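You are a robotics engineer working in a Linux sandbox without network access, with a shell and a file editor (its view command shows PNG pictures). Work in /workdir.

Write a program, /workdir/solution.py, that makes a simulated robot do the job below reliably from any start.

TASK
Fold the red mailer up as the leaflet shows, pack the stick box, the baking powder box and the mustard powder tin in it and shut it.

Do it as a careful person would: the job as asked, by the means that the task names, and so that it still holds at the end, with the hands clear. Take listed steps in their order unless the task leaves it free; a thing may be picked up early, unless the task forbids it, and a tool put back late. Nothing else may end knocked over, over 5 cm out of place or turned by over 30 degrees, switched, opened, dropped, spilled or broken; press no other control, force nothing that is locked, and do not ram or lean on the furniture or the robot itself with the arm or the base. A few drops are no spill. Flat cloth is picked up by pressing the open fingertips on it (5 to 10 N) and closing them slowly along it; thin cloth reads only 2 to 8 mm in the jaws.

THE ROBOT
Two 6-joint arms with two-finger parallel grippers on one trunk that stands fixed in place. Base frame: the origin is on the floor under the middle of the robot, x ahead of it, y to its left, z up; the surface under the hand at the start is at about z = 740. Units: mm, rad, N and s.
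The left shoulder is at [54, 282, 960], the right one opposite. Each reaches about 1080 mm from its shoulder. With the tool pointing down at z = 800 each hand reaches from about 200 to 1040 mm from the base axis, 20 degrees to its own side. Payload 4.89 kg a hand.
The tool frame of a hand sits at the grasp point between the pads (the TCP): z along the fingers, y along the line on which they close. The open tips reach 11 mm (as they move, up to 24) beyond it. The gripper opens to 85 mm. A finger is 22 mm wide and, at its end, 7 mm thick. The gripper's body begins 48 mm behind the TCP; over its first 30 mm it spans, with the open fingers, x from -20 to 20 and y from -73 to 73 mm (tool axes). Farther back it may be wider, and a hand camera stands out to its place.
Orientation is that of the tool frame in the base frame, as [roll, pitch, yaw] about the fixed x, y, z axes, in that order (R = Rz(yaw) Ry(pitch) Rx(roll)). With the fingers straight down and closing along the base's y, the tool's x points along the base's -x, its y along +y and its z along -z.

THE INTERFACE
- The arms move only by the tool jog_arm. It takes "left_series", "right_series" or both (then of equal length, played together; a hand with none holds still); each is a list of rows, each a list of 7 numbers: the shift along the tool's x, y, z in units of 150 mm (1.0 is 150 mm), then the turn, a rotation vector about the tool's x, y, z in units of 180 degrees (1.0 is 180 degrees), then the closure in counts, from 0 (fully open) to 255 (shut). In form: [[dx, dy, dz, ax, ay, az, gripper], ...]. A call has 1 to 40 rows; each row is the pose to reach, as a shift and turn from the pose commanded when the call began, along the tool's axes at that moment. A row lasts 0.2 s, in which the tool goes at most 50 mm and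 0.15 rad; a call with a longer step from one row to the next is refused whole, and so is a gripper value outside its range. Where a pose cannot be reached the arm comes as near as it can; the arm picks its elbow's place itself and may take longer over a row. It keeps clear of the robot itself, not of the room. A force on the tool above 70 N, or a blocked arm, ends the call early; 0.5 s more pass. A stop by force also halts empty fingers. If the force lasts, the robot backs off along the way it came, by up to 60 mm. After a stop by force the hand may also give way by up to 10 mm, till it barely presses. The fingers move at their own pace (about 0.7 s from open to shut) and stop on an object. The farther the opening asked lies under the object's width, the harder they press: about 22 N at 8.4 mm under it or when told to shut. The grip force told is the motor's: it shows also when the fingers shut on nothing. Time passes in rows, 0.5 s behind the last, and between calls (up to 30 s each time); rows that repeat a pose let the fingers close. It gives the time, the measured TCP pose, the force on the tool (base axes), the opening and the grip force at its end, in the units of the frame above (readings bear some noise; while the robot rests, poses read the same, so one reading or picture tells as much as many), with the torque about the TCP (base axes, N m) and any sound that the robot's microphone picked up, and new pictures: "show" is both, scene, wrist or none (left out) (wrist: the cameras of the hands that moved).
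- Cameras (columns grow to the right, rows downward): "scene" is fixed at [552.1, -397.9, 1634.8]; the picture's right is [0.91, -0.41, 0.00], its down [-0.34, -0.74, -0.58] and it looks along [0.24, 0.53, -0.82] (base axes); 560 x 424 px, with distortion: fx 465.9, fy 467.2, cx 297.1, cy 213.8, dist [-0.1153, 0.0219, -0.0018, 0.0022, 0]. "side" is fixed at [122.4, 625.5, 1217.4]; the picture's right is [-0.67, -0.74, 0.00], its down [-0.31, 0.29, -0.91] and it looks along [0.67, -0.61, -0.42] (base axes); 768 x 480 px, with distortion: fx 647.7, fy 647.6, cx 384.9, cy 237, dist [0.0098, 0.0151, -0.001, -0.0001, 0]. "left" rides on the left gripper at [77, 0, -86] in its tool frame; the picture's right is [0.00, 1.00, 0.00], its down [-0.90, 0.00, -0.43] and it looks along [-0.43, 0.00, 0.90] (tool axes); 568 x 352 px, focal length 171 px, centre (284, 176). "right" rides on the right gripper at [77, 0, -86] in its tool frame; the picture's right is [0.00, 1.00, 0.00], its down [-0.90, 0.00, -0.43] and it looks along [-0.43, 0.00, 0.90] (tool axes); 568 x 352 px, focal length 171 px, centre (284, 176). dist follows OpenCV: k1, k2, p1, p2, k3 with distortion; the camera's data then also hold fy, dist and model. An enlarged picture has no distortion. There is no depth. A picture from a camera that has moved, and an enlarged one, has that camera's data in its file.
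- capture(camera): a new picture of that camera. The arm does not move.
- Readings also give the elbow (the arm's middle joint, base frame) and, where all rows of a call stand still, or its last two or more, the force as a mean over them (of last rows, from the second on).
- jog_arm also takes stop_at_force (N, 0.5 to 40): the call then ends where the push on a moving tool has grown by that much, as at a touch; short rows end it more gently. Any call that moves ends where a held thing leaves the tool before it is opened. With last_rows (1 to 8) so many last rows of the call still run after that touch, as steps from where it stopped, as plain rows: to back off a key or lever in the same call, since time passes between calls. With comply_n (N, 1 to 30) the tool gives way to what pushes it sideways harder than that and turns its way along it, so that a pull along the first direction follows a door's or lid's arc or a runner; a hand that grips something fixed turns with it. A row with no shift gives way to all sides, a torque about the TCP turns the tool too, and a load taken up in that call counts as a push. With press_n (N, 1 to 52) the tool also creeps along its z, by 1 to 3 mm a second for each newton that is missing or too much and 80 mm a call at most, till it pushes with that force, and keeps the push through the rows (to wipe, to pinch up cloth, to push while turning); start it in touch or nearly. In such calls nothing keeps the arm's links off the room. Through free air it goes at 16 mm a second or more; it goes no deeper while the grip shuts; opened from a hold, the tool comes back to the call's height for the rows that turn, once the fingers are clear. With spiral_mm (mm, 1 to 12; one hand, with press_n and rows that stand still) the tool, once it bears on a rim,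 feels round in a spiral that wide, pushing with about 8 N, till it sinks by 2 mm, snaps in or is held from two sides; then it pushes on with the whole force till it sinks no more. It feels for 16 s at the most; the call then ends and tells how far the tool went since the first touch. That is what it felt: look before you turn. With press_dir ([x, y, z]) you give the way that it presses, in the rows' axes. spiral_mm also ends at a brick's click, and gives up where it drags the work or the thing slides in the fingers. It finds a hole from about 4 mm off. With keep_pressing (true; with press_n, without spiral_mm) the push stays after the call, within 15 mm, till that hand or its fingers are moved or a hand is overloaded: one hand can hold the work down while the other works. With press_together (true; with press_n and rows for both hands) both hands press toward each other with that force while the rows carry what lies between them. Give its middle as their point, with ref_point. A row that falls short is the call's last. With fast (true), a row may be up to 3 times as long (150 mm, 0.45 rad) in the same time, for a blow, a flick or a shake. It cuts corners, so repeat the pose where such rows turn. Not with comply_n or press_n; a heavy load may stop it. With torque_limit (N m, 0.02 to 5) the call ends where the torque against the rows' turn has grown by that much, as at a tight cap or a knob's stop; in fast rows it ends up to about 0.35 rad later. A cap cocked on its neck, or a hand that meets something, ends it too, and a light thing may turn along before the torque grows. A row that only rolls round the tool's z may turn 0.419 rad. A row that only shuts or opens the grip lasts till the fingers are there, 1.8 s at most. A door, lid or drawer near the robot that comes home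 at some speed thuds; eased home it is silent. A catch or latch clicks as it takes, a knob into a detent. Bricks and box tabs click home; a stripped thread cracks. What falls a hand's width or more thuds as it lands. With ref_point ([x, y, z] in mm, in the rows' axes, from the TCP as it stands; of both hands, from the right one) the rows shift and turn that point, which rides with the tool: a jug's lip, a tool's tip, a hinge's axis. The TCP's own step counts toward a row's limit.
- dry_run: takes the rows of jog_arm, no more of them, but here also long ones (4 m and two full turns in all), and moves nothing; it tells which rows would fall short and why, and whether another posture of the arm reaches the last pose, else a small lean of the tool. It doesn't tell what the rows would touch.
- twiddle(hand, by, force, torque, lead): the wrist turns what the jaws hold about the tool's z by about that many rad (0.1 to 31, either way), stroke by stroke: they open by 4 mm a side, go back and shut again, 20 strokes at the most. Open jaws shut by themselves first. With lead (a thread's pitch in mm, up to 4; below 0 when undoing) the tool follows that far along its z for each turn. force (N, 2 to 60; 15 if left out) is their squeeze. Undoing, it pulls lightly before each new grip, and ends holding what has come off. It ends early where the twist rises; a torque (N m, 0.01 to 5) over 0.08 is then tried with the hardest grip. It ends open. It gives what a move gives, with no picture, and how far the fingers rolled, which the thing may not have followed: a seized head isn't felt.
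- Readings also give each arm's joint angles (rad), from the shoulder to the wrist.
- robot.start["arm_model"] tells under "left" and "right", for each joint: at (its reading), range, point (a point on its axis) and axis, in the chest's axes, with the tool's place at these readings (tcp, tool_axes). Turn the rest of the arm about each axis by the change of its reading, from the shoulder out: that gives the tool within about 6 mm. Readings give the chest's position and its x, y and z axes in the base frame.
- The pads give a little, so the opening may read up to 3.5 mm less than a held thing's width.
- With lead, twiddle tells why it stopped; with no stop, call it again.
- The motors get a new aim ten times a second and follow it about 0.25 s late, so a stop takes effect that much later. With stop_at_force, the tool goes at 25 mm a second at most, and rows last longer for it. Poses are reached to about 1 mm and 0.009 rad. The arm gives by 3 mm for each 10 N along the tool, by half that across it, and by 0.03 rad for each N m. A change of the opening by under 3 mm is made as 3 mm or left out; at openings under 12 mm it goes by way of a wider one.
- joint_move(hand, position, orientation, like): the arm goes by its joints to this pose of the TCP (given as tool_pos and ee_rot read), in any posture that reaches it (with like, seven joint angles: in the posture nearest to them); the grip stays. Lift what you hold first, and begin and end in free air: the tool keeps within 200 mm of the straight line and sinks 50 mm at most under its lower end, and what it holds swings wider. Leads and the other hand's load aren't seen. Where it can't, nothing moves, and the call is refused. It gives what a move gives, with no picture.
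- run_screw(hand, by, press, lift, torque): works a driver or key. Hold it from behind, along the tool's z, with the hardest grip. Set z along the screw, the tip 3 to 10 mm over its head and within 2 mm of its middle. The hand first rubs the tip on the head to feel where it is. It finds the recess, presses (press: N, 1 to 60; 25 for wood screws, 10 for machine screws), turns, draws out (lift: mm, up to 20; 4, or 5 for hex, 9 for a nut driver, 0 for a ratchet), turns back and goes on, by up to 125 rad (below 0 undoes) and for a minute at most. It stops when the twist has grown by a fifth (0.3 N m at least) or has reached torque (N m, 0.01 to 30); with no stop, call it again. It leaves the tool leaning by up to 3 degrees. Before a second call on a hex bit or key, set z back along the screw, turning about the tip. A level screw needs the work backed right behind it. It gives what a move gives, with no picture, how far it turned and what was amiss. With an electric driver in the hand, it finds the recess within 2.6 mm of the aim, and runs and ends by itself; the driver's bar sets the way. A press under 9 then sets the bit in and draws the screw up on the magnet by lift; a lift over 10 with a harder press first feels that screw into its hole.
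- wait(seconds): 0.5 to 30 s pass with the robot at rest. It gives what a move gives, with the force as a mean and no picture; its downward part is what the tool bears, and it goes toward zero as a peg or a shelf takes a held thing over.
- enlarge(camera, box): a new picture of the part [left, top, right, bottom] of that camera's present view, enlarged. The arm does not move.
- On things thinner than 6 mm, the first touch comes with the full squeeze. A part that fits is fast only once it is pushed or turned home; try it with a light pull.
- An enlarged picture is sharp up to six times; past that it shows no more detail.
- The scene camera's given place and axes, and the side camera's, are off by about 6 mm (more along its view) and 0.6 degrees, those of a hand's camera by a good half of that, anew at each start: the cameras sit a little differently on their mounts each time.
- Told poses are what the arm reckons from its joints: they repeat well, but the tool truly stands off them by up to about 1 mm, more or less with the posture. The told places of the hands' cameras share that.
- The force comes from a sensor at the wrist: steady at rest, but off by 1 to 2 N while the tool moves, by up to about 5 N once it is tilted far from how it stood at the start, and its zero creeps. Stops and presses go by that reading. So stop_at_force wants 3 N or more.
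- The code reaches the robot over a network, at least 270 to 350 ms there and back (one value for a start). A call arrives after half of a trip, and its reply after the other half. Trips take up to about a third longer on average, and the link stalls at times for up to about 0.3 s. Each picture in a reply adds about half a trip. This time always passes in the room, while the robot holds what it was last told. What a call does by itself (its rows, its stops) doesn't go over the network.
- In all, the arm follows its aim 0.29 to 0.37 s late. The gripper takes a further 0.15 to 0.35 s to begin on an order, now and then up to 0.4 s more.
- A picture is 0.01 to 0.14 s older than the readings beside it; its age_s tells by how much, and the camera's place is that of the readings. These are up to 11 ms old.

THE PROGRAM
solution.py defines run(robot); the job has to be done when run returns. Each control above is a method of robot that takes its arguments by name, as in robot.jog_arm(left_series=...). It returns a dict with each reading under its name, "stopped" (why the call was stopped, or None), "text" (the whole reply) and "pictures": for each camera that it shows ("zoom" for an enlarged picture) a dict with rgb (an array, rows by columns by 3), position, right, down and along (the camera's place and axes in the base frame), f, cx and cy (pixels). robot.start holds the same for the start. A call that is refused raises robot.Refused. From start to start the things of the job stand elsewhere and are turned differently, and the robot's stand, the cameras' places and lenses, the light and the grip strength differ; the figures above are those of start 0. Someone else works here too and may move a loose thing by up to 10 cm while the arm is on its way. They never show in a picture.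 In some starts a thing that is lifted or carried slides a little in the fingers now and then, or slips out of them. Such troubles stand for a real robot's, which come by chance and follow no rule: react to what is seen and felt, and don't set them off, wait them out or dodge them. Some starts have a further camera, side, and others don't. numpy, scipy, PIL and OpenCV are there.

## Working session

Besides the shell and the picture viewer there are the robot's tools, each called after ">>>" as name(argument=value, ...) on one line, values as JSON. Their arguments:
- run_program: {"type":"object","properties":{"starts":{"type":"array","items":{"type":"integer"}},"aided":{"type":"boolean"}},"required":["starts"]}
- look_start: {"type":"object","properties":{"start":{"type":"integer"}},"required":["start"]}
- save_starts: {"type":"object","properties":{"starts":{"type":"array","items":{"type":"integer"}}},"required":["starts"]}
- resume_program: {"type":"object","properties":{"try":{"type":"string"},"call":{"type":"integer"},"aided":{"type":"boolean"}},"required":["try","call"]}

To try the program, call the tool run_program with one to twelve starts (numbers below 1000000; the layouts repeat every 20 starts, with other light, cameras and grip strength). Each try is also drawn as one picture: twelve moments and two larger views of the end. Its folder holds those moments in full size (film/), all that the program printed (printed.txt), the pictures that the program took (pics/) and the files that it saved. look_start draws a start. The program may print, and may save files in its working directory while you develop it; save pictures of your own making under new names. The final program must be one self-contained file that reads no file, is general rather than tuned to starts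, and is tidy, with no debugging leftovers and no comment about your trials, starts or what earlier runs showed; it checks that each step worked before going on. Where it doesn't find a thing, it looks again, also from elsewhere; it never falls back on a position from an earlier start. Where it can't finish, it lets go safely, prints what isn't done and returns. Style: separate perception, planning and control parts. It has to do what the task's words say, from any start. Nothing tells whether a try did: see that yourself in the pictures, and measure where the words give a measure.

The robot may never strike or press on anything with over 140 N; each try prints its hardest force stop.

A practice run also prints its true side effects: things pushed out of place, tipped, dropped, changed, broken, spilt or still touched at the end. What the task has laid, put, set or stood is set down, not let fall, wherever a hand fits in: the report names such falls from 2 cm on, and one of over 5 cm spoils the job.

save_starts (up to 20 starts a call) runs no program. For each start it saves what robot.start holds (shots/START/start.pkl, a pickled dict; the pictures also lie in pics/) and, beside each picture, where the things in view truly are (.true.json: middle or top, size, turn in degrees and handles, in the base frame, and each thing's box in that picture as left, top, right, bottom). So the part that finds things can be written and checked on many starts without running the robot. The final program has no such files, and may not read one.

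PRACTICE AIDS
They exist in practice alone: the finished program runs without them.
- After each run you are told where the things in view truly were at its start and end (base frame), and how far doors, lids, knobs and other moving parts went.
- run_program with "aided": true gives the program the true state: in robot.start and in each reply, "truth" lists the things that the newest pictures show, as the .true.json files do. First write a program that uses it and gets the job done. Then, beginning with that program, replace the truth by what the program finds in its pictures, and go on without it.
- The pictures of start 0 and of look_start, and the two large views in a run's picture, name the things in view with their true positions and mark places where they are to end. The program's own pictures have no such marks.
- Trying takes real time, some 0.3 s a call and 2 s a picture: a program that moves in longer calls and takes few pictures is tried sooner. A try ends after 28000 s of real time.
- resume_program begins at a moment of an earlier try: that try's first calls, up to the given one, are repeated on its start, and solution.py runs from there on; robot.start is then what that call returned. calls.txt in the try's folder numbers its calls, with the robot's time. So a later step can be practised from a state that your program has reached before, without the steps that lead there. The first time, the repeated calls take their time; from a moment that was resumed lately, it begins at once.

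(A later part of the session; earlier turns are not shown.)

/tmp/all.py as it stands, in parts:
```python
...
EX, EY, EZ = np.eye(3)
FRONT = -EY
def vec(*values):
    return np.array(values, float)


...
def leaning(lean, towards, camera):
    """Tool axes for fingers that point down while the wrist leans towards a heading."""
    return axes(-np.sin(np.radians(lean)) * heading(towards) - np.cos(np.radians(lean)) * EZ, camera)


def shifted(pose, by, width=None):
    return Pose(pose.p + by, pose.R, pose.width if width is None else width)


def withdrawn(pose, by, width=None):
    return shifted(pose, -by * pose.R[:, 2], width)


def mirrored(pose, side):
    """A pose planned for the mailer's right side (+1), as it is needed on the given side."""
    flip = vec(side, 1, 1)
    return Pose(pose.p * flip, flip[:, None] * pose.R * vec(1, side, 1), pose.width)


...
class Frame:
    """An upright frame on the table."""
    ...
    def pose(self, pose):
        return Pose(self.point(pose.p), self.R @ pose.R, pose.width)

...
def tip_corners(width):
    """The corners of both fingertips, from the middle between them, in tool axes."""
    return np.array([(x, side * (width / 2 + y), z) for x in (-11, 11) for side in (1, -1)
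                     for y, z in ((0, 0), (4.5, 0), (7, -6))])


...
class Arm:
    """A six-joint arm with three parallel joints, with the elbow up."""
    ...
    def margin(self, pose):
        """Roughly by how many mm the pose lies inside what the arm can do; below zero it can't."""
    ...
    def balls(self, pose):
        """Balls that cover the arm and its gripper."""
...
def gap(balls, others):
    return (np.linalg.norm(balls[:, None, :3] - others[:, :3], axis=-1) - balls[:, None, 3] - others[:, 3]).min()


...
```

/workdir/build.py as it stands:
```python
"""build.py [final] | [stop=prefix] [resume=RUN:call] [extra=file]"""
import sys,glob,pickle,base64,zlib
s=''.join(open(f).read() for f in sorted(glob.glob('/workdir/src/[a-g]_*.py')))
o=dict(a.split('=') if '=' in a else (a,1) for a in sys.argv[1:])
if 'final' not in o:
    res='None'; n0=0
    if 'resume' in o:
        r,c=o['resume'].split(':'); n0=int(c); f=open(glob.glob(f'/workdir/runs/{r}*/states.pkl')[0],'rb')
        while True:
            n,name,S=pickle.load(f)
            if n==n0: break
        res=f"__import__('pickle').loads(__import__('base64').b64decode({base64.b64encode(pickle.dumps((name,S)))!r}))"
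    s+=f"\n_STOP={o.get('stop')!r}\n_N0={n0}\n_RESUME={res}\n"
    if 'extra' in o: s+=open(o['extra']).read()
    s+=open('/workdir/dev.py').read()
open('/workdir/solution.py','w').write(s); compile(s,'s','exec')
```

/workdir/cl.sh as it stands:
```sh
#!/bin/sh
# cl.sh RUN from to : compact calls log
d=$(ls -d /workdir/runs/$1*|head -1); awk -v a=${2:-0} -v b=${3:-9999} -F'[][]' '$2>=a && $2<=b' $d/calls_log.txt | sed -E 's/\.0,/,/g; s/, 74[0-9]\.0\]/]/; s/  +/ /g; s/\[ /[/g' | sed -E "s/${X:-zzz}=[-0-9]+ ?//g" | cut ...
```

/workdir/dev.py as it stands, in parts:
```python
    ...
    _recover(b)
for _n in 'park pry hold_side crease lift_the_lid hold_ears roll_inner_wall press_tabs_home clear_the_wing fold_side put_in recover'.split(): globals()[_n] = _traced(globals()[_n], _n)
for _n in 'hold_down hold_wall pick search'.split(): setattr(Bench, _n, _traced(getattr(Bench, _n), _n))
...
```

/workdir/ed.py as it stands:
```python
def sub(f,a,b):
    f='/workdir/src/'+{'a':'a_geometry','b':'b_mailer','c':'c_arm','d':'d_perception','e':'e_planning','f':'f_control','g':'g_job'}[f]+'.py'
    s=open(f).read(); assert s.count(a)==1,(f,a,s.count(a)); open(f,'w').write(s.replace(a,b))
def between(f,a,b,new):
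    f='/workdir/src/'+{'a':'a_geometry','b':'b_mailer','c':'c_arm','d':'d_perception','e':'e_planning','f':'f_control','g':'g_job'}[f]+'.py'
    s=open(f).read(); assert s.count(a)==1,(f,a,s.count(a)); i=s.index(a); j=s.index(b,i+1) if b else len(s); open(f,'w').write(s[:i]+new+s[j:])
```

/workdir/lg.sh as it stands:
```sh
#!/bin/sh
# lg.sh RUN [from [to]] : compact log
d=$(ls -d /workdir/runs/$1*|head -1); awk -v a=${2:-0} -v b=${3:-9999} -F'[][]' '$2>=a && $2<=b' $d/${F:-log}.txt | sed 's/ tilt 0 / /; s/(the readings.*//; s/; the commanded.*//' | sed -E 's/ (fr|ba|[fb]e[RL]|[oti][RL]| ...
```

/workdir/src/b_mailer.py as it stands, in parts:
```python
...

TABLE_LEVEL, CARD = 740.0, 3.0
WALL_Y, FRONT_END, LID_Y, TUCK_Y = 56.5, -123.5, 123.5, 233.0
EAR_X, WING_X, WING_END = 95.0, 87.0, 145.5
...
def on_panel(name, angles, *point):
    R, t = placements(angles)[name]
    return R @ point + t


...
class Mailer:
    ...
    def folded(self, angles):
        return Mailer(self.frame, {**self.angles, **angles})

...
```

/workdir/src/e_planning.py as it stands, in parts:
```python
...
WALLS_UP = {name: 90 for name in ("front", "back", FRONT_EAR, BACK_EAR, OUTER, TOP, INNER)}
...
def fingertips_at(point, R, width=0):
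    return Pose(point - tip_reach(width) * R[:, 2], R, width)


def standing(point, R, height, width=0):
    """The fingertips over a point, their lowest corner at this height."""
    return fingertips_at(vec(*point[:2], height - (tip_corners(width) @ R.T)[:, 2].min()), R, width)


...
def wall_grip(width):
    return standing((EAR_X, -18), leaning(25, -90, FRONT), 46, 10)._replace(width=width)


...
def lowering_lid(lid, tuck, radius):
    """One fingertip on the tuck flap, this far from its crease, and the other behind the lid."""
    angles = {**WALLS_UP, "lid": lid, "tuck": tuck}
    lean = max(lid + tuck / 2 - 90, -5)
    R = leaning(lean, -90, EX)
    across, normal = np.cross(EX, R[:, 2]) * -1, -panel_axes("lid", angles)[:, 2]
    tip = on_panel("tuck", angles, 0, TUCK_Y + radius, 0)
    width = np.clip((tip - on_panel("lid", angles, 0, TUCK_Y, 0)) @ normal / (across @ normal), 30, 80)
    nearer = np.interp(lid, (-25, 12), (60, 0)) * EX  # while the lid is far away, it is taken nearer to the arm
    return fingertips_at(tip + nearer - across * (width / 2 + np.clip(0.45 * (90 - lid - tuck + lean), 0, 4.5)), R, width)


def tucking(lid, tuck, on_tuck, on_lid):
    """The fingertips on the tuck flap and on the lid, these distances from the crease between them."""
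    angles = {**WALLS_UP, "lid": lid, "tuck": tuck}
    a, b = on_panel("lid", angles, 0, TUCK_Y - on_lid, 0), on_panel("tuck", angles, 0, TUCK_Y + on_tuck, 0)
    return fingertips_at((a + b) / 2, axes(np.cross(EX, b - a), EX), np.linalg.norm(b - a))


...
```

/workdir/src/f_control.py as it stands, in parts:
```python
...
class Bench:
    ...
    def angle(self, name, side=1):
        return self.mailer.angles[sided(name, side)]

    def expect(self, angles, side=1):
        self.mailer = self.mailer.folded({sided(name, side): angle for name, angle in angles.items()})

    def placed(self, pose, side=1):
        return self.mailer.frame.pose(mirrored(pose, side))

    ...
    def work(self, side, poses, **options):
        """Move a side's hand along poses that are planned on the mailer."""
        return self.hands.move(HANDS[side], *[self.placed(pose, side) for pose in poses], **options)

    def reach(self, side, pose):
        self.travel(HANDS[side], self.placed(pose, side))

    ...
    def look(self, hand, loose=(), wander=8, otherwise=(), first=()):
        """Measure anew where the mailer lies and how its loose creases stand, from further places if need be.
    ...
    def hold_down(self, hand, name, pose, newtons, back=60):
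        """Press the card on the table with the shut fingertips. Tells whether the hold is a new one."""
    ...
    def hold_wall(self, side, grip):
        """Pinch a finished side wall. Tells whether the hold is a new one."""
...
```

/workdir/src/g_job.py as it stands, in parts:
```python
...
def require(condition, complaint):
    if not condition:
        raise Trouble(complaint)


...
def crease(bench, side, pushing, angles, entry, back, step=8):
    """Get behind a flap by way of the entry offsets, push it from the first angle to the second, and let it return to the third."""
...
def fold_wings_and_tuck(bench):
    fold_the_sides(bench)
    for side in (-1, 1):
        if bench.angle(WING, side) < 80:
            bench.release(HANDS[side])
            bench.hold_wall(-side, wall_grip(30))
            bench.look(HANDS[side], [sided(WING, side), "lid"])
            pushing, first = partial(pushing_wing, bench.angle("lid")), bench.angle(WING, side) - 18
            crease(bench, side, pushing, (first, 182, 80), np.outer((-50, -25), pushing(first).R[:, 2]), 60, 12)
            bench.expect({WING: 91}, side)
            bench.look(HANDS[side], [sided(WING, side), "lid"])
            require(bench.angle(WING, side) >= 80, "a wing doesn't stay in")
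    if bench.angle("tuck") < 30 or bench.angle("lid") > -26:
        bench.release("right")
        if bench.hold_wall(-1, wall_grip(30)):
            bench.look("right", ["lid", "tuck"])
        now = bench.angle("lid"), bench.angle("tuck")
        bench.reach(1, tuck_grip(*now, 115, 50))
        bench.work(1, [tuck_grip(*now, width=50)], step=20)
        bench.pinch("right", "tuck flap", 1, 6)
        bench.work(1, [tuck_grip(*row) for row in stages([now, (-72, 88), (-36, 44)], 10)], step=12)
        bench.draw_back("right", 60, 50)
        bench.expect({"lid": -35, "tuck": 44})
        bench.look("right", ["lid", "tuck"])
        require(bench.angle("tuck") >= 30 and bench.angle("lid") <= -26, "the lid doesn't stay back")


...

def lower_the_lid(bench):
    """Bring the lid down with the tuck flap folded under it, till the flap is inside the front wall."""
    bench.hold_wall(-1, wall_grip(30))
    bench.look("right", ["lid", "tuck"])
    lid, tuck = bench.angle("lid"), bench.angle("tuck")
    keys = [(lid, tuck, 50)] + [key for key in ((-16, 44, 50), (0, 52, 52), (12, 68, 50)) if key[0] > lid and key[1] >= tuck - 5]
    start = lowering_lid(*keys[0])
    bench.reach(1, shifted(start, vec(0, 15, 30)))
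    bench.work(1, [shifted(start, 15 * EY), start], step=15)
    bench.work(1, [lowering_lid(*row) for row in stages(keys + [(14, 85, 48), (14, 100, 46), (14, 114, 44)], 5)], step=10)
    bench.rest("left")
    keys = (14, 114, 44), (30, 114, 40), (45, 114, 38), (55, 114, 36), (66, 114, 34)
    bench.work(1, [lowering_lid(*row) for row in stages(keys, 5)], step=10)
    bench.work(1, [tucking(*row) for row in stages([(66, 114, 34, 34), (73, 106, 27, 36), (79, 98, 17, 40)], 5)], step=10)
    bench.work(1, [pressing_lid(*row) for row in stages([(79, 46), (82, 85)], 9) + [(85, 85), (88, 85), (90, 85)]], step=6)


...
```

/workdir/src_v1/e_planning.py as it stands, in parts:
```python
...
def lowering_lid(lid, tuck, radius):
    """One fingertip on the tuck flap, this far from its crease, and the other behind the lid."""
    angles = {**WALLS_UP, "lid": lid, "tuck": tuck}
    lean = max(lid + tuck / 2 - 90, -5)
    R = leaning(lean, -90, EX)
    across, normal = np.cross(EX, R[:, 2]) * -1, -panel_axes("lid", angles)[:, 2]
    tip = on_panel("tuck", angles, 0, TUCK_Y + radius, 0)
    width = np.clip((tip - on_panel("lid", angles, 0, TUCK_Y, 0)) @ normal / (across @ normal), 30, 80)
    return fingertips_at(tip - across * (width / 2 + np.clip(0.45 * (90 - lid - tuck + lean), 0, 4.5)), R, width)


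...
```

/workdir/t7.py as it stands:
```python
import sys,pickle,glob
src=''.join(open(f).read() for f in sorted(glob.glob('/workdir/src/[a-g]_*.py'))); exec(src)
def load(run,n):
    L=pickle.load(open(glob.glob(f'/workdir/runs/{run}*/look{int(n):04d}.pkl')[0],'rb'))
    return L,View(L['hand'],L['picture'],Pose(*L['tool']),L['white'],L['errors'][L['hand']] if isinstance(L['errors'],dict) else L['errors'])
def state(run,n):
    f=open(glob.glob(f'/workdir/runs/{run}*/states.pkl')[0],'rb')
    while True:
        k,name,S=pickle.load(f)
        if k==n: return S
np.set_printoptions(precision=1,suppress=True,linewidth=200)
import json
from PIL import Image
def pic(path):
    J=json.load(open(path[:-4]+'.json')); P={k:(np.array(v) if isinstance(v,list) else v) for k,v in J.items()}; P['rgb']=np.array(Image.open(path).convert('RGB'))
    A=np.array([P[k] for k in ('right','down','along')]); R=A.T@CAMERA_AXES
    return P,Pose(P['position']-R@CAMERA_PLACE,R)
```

```bash
cd /workdir && cat > e_.py <<'E'
from ed import *
sub('e','''    nearer = np.interp(lid, (-25, 12), (60, 0)) * EX  # while the lid is far away, it is taken nearer to the arm
    return fingertips_at(tip + nearer - across''','''    return fingertips_at(tip - across''')
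sub('e','def tucking(lid,','''def on_wall_top():
    """The shut fingertips on a side wall's top, outside the lid's way."""
    return standing((EAR_X + 1, -30), leaning(35, 0, FRONT), WALL_HEIGHT)


def raising_lid(tuck, lid):
    """The shut fingertips from the side under the tuck flap, near its crease."""
    return fingertips_at(on_panel("tuck", {**WALLS_UP, "lid": lid, "tuck": tuck}, 62, TUCK_Y + 24, 24), leaning(58, -12, FRONT))


def tucking(lid,''')
sub('b','TABLE_LEVEL, CARD = 740.0, 3.0','TABLE_LEVEL, CARD, WALL_HEIGHT = 740.0, 3.0, 70.0')
sub('g','''    start = lowering_lid(*keys[0])
    bench.reach(1, shifted(start, vec(0, 15, 30)))
    bench.work(1, [shifted(start, 15 * EY), start], step=15)
''','''    start = lowering_lid(*keys[0])
    if bench.arms["right"].margin(bench.placed(shifted(start, vec(0, 15, 30)))) < 0:
        start, keys = shifted(start, 60 * EX), keys[len(keys) > 1:]  # far from the robot, the lid is first taken nearer to the arm
    bench.reach(1, shifted(start, vec(0, 15, 30)))
    bench.work(1, [shifted(start, 15 * EY), start, lowering_lid(*keys[0])], step=10)
''')
sub('g','def lower_the_lid(bench):','''def reopen_the_lid(bench):
    """Bend a lid that hangs half shut back again."""
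    bench.hold_down("left", "wall top", bench.placed(on_wall_top(), -1), 14)
    bench.look("right", ["lid", "tuck"])
    lid, tuck = bench.angle("lid"), bench.angle("tuck")
    crease(bench, 1, partial(raising_lid, tuck), (lid + 4, -75, -35), (vec(75, -16, 45), vec(45, -10, 15)), 90, 12)
    bench.expect({"lid": -30})
    bench.look("right", ["lid", "tuck"], 12, [bench.mailer.folded({"lid": lid})])
    require(bench.angle("lid") < 10, "the lid doesn't go back")


def lower_the_lid(bench):''')
sub('g','''    bench.hold_wall(-1, wall_grip(30))
    bench.look("right", ["lid", "tuck"])
    lid, tuck = bench.angle("lid"), bench.angle("tuck")
    keys =''','''    if bench.angle("lid") >= 10:
        reopen_the_lid(bench)
    bench.hold_wall(-1, wall_grip(30))
    bench.look("right", ["lid", "tuck"])
    lid, tuck = bench.angle("lid"), bench.angle("tuck")
    keys =''')
E
python3 e_.py; sed -i "s/hold_ears roll_inner_wall/hold_ears reopen_the_lid roll_inner_wall/" dev.py; python3 - <<'E'
exec(open('/workdir/t7.py').read())
S=state('079_start0',440); A={h:Arm(m,S['readings']['chest position']) for h,m in S['model'].items()}
for x in (490,590,680):
    F=Frame((x,0,740),-np.pi/2); a=A['right']
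    print(x,[round(a.margin(F.pose(lowering_lid(*k)))) for k in ((-32,41,50),(-16,44,50),(0,52,52))],[round(a.margin(F.pose(raising_lid(52,l)))) for l in (56,30,0,-40,-75)],
      round(a.margin(F.pose(shifted(raising_lid(52,56),vec(75,-16,45))))),round(a.margin(F.pose(withdrawn(raising_lid(52,-35),90)))), round(A['left'].margin(F.pose(mirrored(withdrawn(on_wall_top(),60),-1)))),
      [round(gap(a.balls(F.pose(raising_lid(52,l))),A['left'].balls(F.pose(mirrored(on_wall_top(),-1))))) for l in (56,0)])
print(on_wall_top().p, (tip_corners(0)@on_wall_top().R.T+on_wall_top().p+24*on_wall_top().R[:,2])[:6])
for l in (56,0,-75): p=raising_lid(52,l); print(p.p+24*p.R[:,2])
E
python3 build.py resume=079_start0:440
```

```text
490 [148, 178, 214] [37, 37, 37, 36, 36] 6 31 113 [147, 147]
590 [69, 102, 140] [37, 37, 36, 36, 36] 31 31 113 [147, 147]
680 [-5, 29, 69] [36, 36, 36, 36, 36] 31 32 113 [147, 147]
[109.9 -30.   92.4] [[ 96.1 -19.   72.8]
 [ 92.4 -19.   75.4]
 [ 93.8 -19.   81.7]
 [ 96.1 -19.   72.8]
 [ 99.8 -19.   70.2]
 [105.3 -19.   73.7]]
[ 62.2 -50.2 101. ]
[ 62.2  23.7 175.2]
[ 62.2 150.9 127.8]
```

```bash
cd /workdir && cat > e_.py <<'E'
from ed import *
sub('e','standing((EAR_X + 1, -30), leaning(35, 0, FRONT), WALL_HEIGHT)','standing((EAR_X + 7, -30), leaning(20, 0, EX), WALL_HEIGHT)')
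E
python3 e_.py; python3 build.py resume=079_start0:440
```

```text
(no output)
```

>>> resume_program(try="079_start0", call=440, aided=true)

```text
start 0: the program ran to its end; ended at 1301 s after 34 calls; force stops 0; side effects: none; picture: runs/080_start0/film.png
truly, at the start (base frame, mm): red mailer middle [694.0, 46.0, 741.0], turned -81.0 degrees; stick box middle [784.0, 383.0, 749.0], turned 92.0 degrees; red mailer inside top [698.0, 47.0, 743.0], turned -81.0 degrees; baking powder box middle [971.0, -245.0, 749.0], turned 135.0 degrees; mustard powder tin middle [931.0, -143.0, 749.0], turned -16.0 degrees; red mailer right front ear middle [626.0, -87.0, 741.0], turned to -0.0 degrees (shut 90.0, open 0.0); red mailer right inner wall middle [727.0, -156.0, 741.0], turned to 0.0 degrees (shut 90.0, open 0.0); red mailer left inner wall middle [661.0, 249.0, 741.0], turned to 0.0 degrees (shut 90.0, open 0.0); red mailer right wall top middle [721.0, -121.0, 741.0], turned to 0.0 degrees (shut 90.0, open 0.0); red mailer left front ear middle [587.0, 150.0, 741.0], turned to -0.0 degrees (shut 90.0, open 0.0); red mailer left wall top middle [667.0, 213.0, 741.0], turned to 0.0 degrees (shut 90.0, open 0.0); red mailer left outer wall middle [673.0, 176.0, 741.0], turned to -0.0 degrees (shut 90.0, open 0.0); red mailer right outer wall middle [715.0, -84.0, 741.0], turned to -0.0 degrees (shut 90.0, open 0.0); red mailer left back ear middle [762.0, 179.0, 741.0], turned to 0.0 degrees (shut 90.0, open 0.0); red mailer front wall middle [606.0, 32.0, 741.0], turned to 0.0 degrees (shut 90.0, open 0.0); red mailer right back ear middle [801.0, -58.0, 741.0], turned to 0.0 degrees (shut 90.0, open 0.0)
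truly, at the end (base frame, mm): red mailer middle [659.0, 4.0, 741.0], turned -84.0 degrees; stick box middle [690.0, 1.0, 752.0], turned -84.0 degrees; red mailer inside top [663.0, 4.0, 743.0], turned -84.0 degrees; baking powder box middle [639.0, -46.0, 752.0], turned -86.0 degrees; mustard powder tin middle [633.0, 43.0, 752.0], turned 132.0 degrees
truly, parts that move: red mailer right front ear turns from 90 (shut) to 0 (open) degrees: -0 at the start, -12.8 to 161.6 on the way, 89.5 at the end; red mailer right inner wall turns from 90 (shut) to 0 (open) degrees: 0 at the start, 0 to 138 on the way, 90 at the end; red mailer left inner wall turns from 90 (shut) to 0 (open) degrees: 0 at the start, 0 to 135.9 on the way, 91.4 at the end; red mailer right wall top turns from 90 (shut) to 0 (open) degrees: 0 at the start, -2.2 to 93.9 on the way, 89.4 at the end; red mailer left front ear turns from 90 (shut) to 0 (open) degrees: -0 at the start, -12.6 to 162.4 on the way, 89.5 at the end; red mailer left wall top turns from 90 (shut) to 0 (open) degrees: 0 at the start, -2.2 to 94 on the way, 88 at the end; red mailer left outer wall turns from 90 (shut) to 0 (open) degrees: -0 at the start, -0 to 90.5 on the way, 89.6 at the end; red mailer right outer wall turns from 90 (shut) to 0 (open) degrees: -0 at the start, -0 to 91.5 on the way, 89.6 at the end
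The mailer is folded, packed and shut.
```

```bash
cd /workdir && W=130 ./lg.sh 080 | head -14; X='(fr|ba|[fb]e[RL]|[oti][RL]|w[RL])' W=110 ./cl.sh 080 | head -34
```

```text
[440] ===== shut the lid
[440] > reopen_the_lid
[440] > hold_down left wall top 14
[445] LOOK r sup 0.81 mis 0.002 0.5s at [659.1 3.1 -86. ] err [3.1 1.1 0. ] li=51/52 tu=54/52 
[445] > crease 1 90 12
[452] LOOK r sup 0.72 mis 0.004 1.3s at [662.6 4.8 -84.3] err [3.6 0.8 -0.3] li=-24/-22 tu=50/50 wR=84/85 
[452] > hold_wall -1
[457] pinch side wall 9.7 [-0.5 -0.5 -1.2]
[459] LOOK r sup 0.70 mis 0.002 0.6s at [662.3 5.4 -84.3] err [3.3 1.4 -0.3] li=-23/-22 tu=50/50 wR=84/85 
[473] LOOK r sup 0.81 mis 0.009 1.1s at [662. 4.9 -84.3] err [3. 0.9 -0.3] li=91/91 tu=88/88 wR=84/89 
[441] l 18 [-131. -30.7 151.2] F [0.9 0.2 -0.4] w 0.0 [656, 3] -86.0 0 li=52 tu=52 
[442] l 2 [-111.4 -30.4 95.4] F [1.3 0.4 -0.5] w 0.0 [656, 3] -86.0 0 li=52 tu=52 
[443] l 8 14 [-110.8 -30.7 89.7] F [-0.5 -3.8 14.5] w 0.0 [656, 2] -86.0 0 li=52 tu=52 
[444] l 5 14 [-111.2 -30.8 89.7] F [-0. -2. 13.9] w 0.0 [656, 2] -86.0 0 li=52 tu=52 
[446] r 10 [156.7 -69.4 161. ] F [-2.1 -1.3 3.1] w 0.0 [656, 2] -86.0 0 li=52 tu=52 
[447] r 6 [82.2 -52.7 115.7] F [-1.4 -1.2 2.9] w 0.0 [656, 2] -86.0 0 tu=52 
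[448] r 24 [82. 146.2 141.8] F [-3. 1. 6.7] w 0.0 [659, 4] -84.0 0 li=-64 tu=48 
[449] r 10 [81.8 86. 185.9] F [-2.1 -1.2 1.3] w 0.0 [659, 4] -84.0 0 li=-25 tu=49 
[450] r 3 [157.2 70.3 234. ] F [-2.5 -1.7 2.4] w 0.0 [659, 4] -84.0 0 li=-22 tu=50 
[451] r 10 [161.9 -5.1 251.8] F [-1.1 0.1 1.4] w 85.3 [659, 4] -84.0 0 li=-22 tu=50 
[453] l 2 [-110.9 -32.2 112.4] F [1.2 -0.8 -0.5] w 0.0 [659, 4] -84.0 0 li=-22 tu=50 
[454] l 2 [-131.8 -31.7 168.2] F [1.5 -0.3 -0.5] w 0.0 [659, 4] -84.0 0 li=-22 tu=50 
[455] l 18 [-95.2 -54.1 127.1] F [-0.8 0.7 -1.4] w 29.5 [659, 4] -84.0 0 li=-22 tu=50 
[456] l 4 [-94.9 -28.2 73.2] F [0.5 -0.2 -1.2] w 29.5 [659, 4] -84.0 0 li=-22 tu=50 
[457] l 2 [-95.1 -28.3 73.2] F [0.4 -0.5 -1.2] w 9.7 [659, 4] -84.0 0 li=-22 tu=50 
[458] r 10 [160.9 -9.7 251.9] F [-0.9 -0.6 1.4] w 85.3 [659, 4] -84.0 0 li=-22 tu=50 
[460] r 18 [-0.6 119.1 265.1] F [1.8 0.8 0.7] w 40.7 [659, 4] -84.0 0 li=-22 tu=50 
[461] r 7 [0.1 104. 235.2] F [1.5 0.6 0.2] w 40.7 [659, 4] -84.0 0 li=-21 tu=50 
[462] r 30 [-0.2 18.2 170.4] F [1.1 -1.3 3.2] w 45.2 [659, 4] -84.0 0 li=14 tu=113 
[463] l 2 [-94.3 -28.2 73.4] F [0.3 0.3 -1. ] w 23.7 [659, 4] -84.0 0 li=13 tu=113 
[464] l 2 [-94.7 -62.2 145.4] F [-0.5 -0.1 -1.5] w 23.7 [659, 4] -84.0 0 li=14 tu=113 
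[465] l 18 [-493.5 -164.5 339.3] F [-0.2 0.3 -0.7] w 23.7 [660, 4] -84.0 0 li=14 tu=113 
[466] r 20 [0.2 -41.6 109.9] F [0. 2.3 2.1] w 41.6 [658, 4] -84.0 0 li=62 tu=117 
[467] r 10 [0. -38.4 100.5] F [0.4 1.8 2.5] w 44.4 [660, 4] -84.0 0 li=76 tu=101 
[468] r 12 [-0.2 -56.9 73.2] F [0.5 1.2 3.5] w 85.3 [659, 4] -84.0 0 li=88 tu=92 
[469] r 8 10 [0.1 -57. 68.1] F [0.3 1.5 8.8] w 85.3 [659, 4] -84.0 0 li=91 tu=88 
[470] r 5 [0.1 -57.2 103.8] F [0.9 0.9 0.4] w 84.8 [659, 4] -84.0 0 li=91 tu=88 
[471] r 4 [0.5 -156.3 223.8] F [0.9 1.1 0.6] w 84.8 [659, 4] -84.0 0 li=91 tu=88 
[472] r 20 [193.1 -19.7 154.9] F [-3.2 -1.6 2.8] w 84.8 [659, 4] -84.0 0 li=91 tu=88 
[474] r 18 [462.2 -257.2 340.3] F [0.6 1. -0.2] w 84.8 [659, 4] -84.0 0 
```

```bash
cd /workdir; ls; wc -l src/*
```

```text
am.py
build.py
cl.sh
d1.py
d2.py
dev.py
dry.py
e_.py
ed.py
exp.py
geo.py
he.sh
kin.py
lay.py
lg.sh
lib0.py
lib1.py
lid.py
lk.py
mk.sh
model0.py
ov.py
peek.py
pics
pk.py
pr.sh
rect.py
runs
shots
sm.sh
solution.py
src
src_v1
start0
summ.py
t1.py
t10.py
t2.py
t3.py
t4.py
t5.py
t6.py
t7.py
t8.py
t9.py
view.py
x.py
  103 src/a_geometry.py
  173 src/b_mailer.py
   96 src/c_arm.py
  296 src/d_perception.py
  409 src/e_planning.py
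  387 src/f_control.py
  519 src/g_job.py
 1983 total
```

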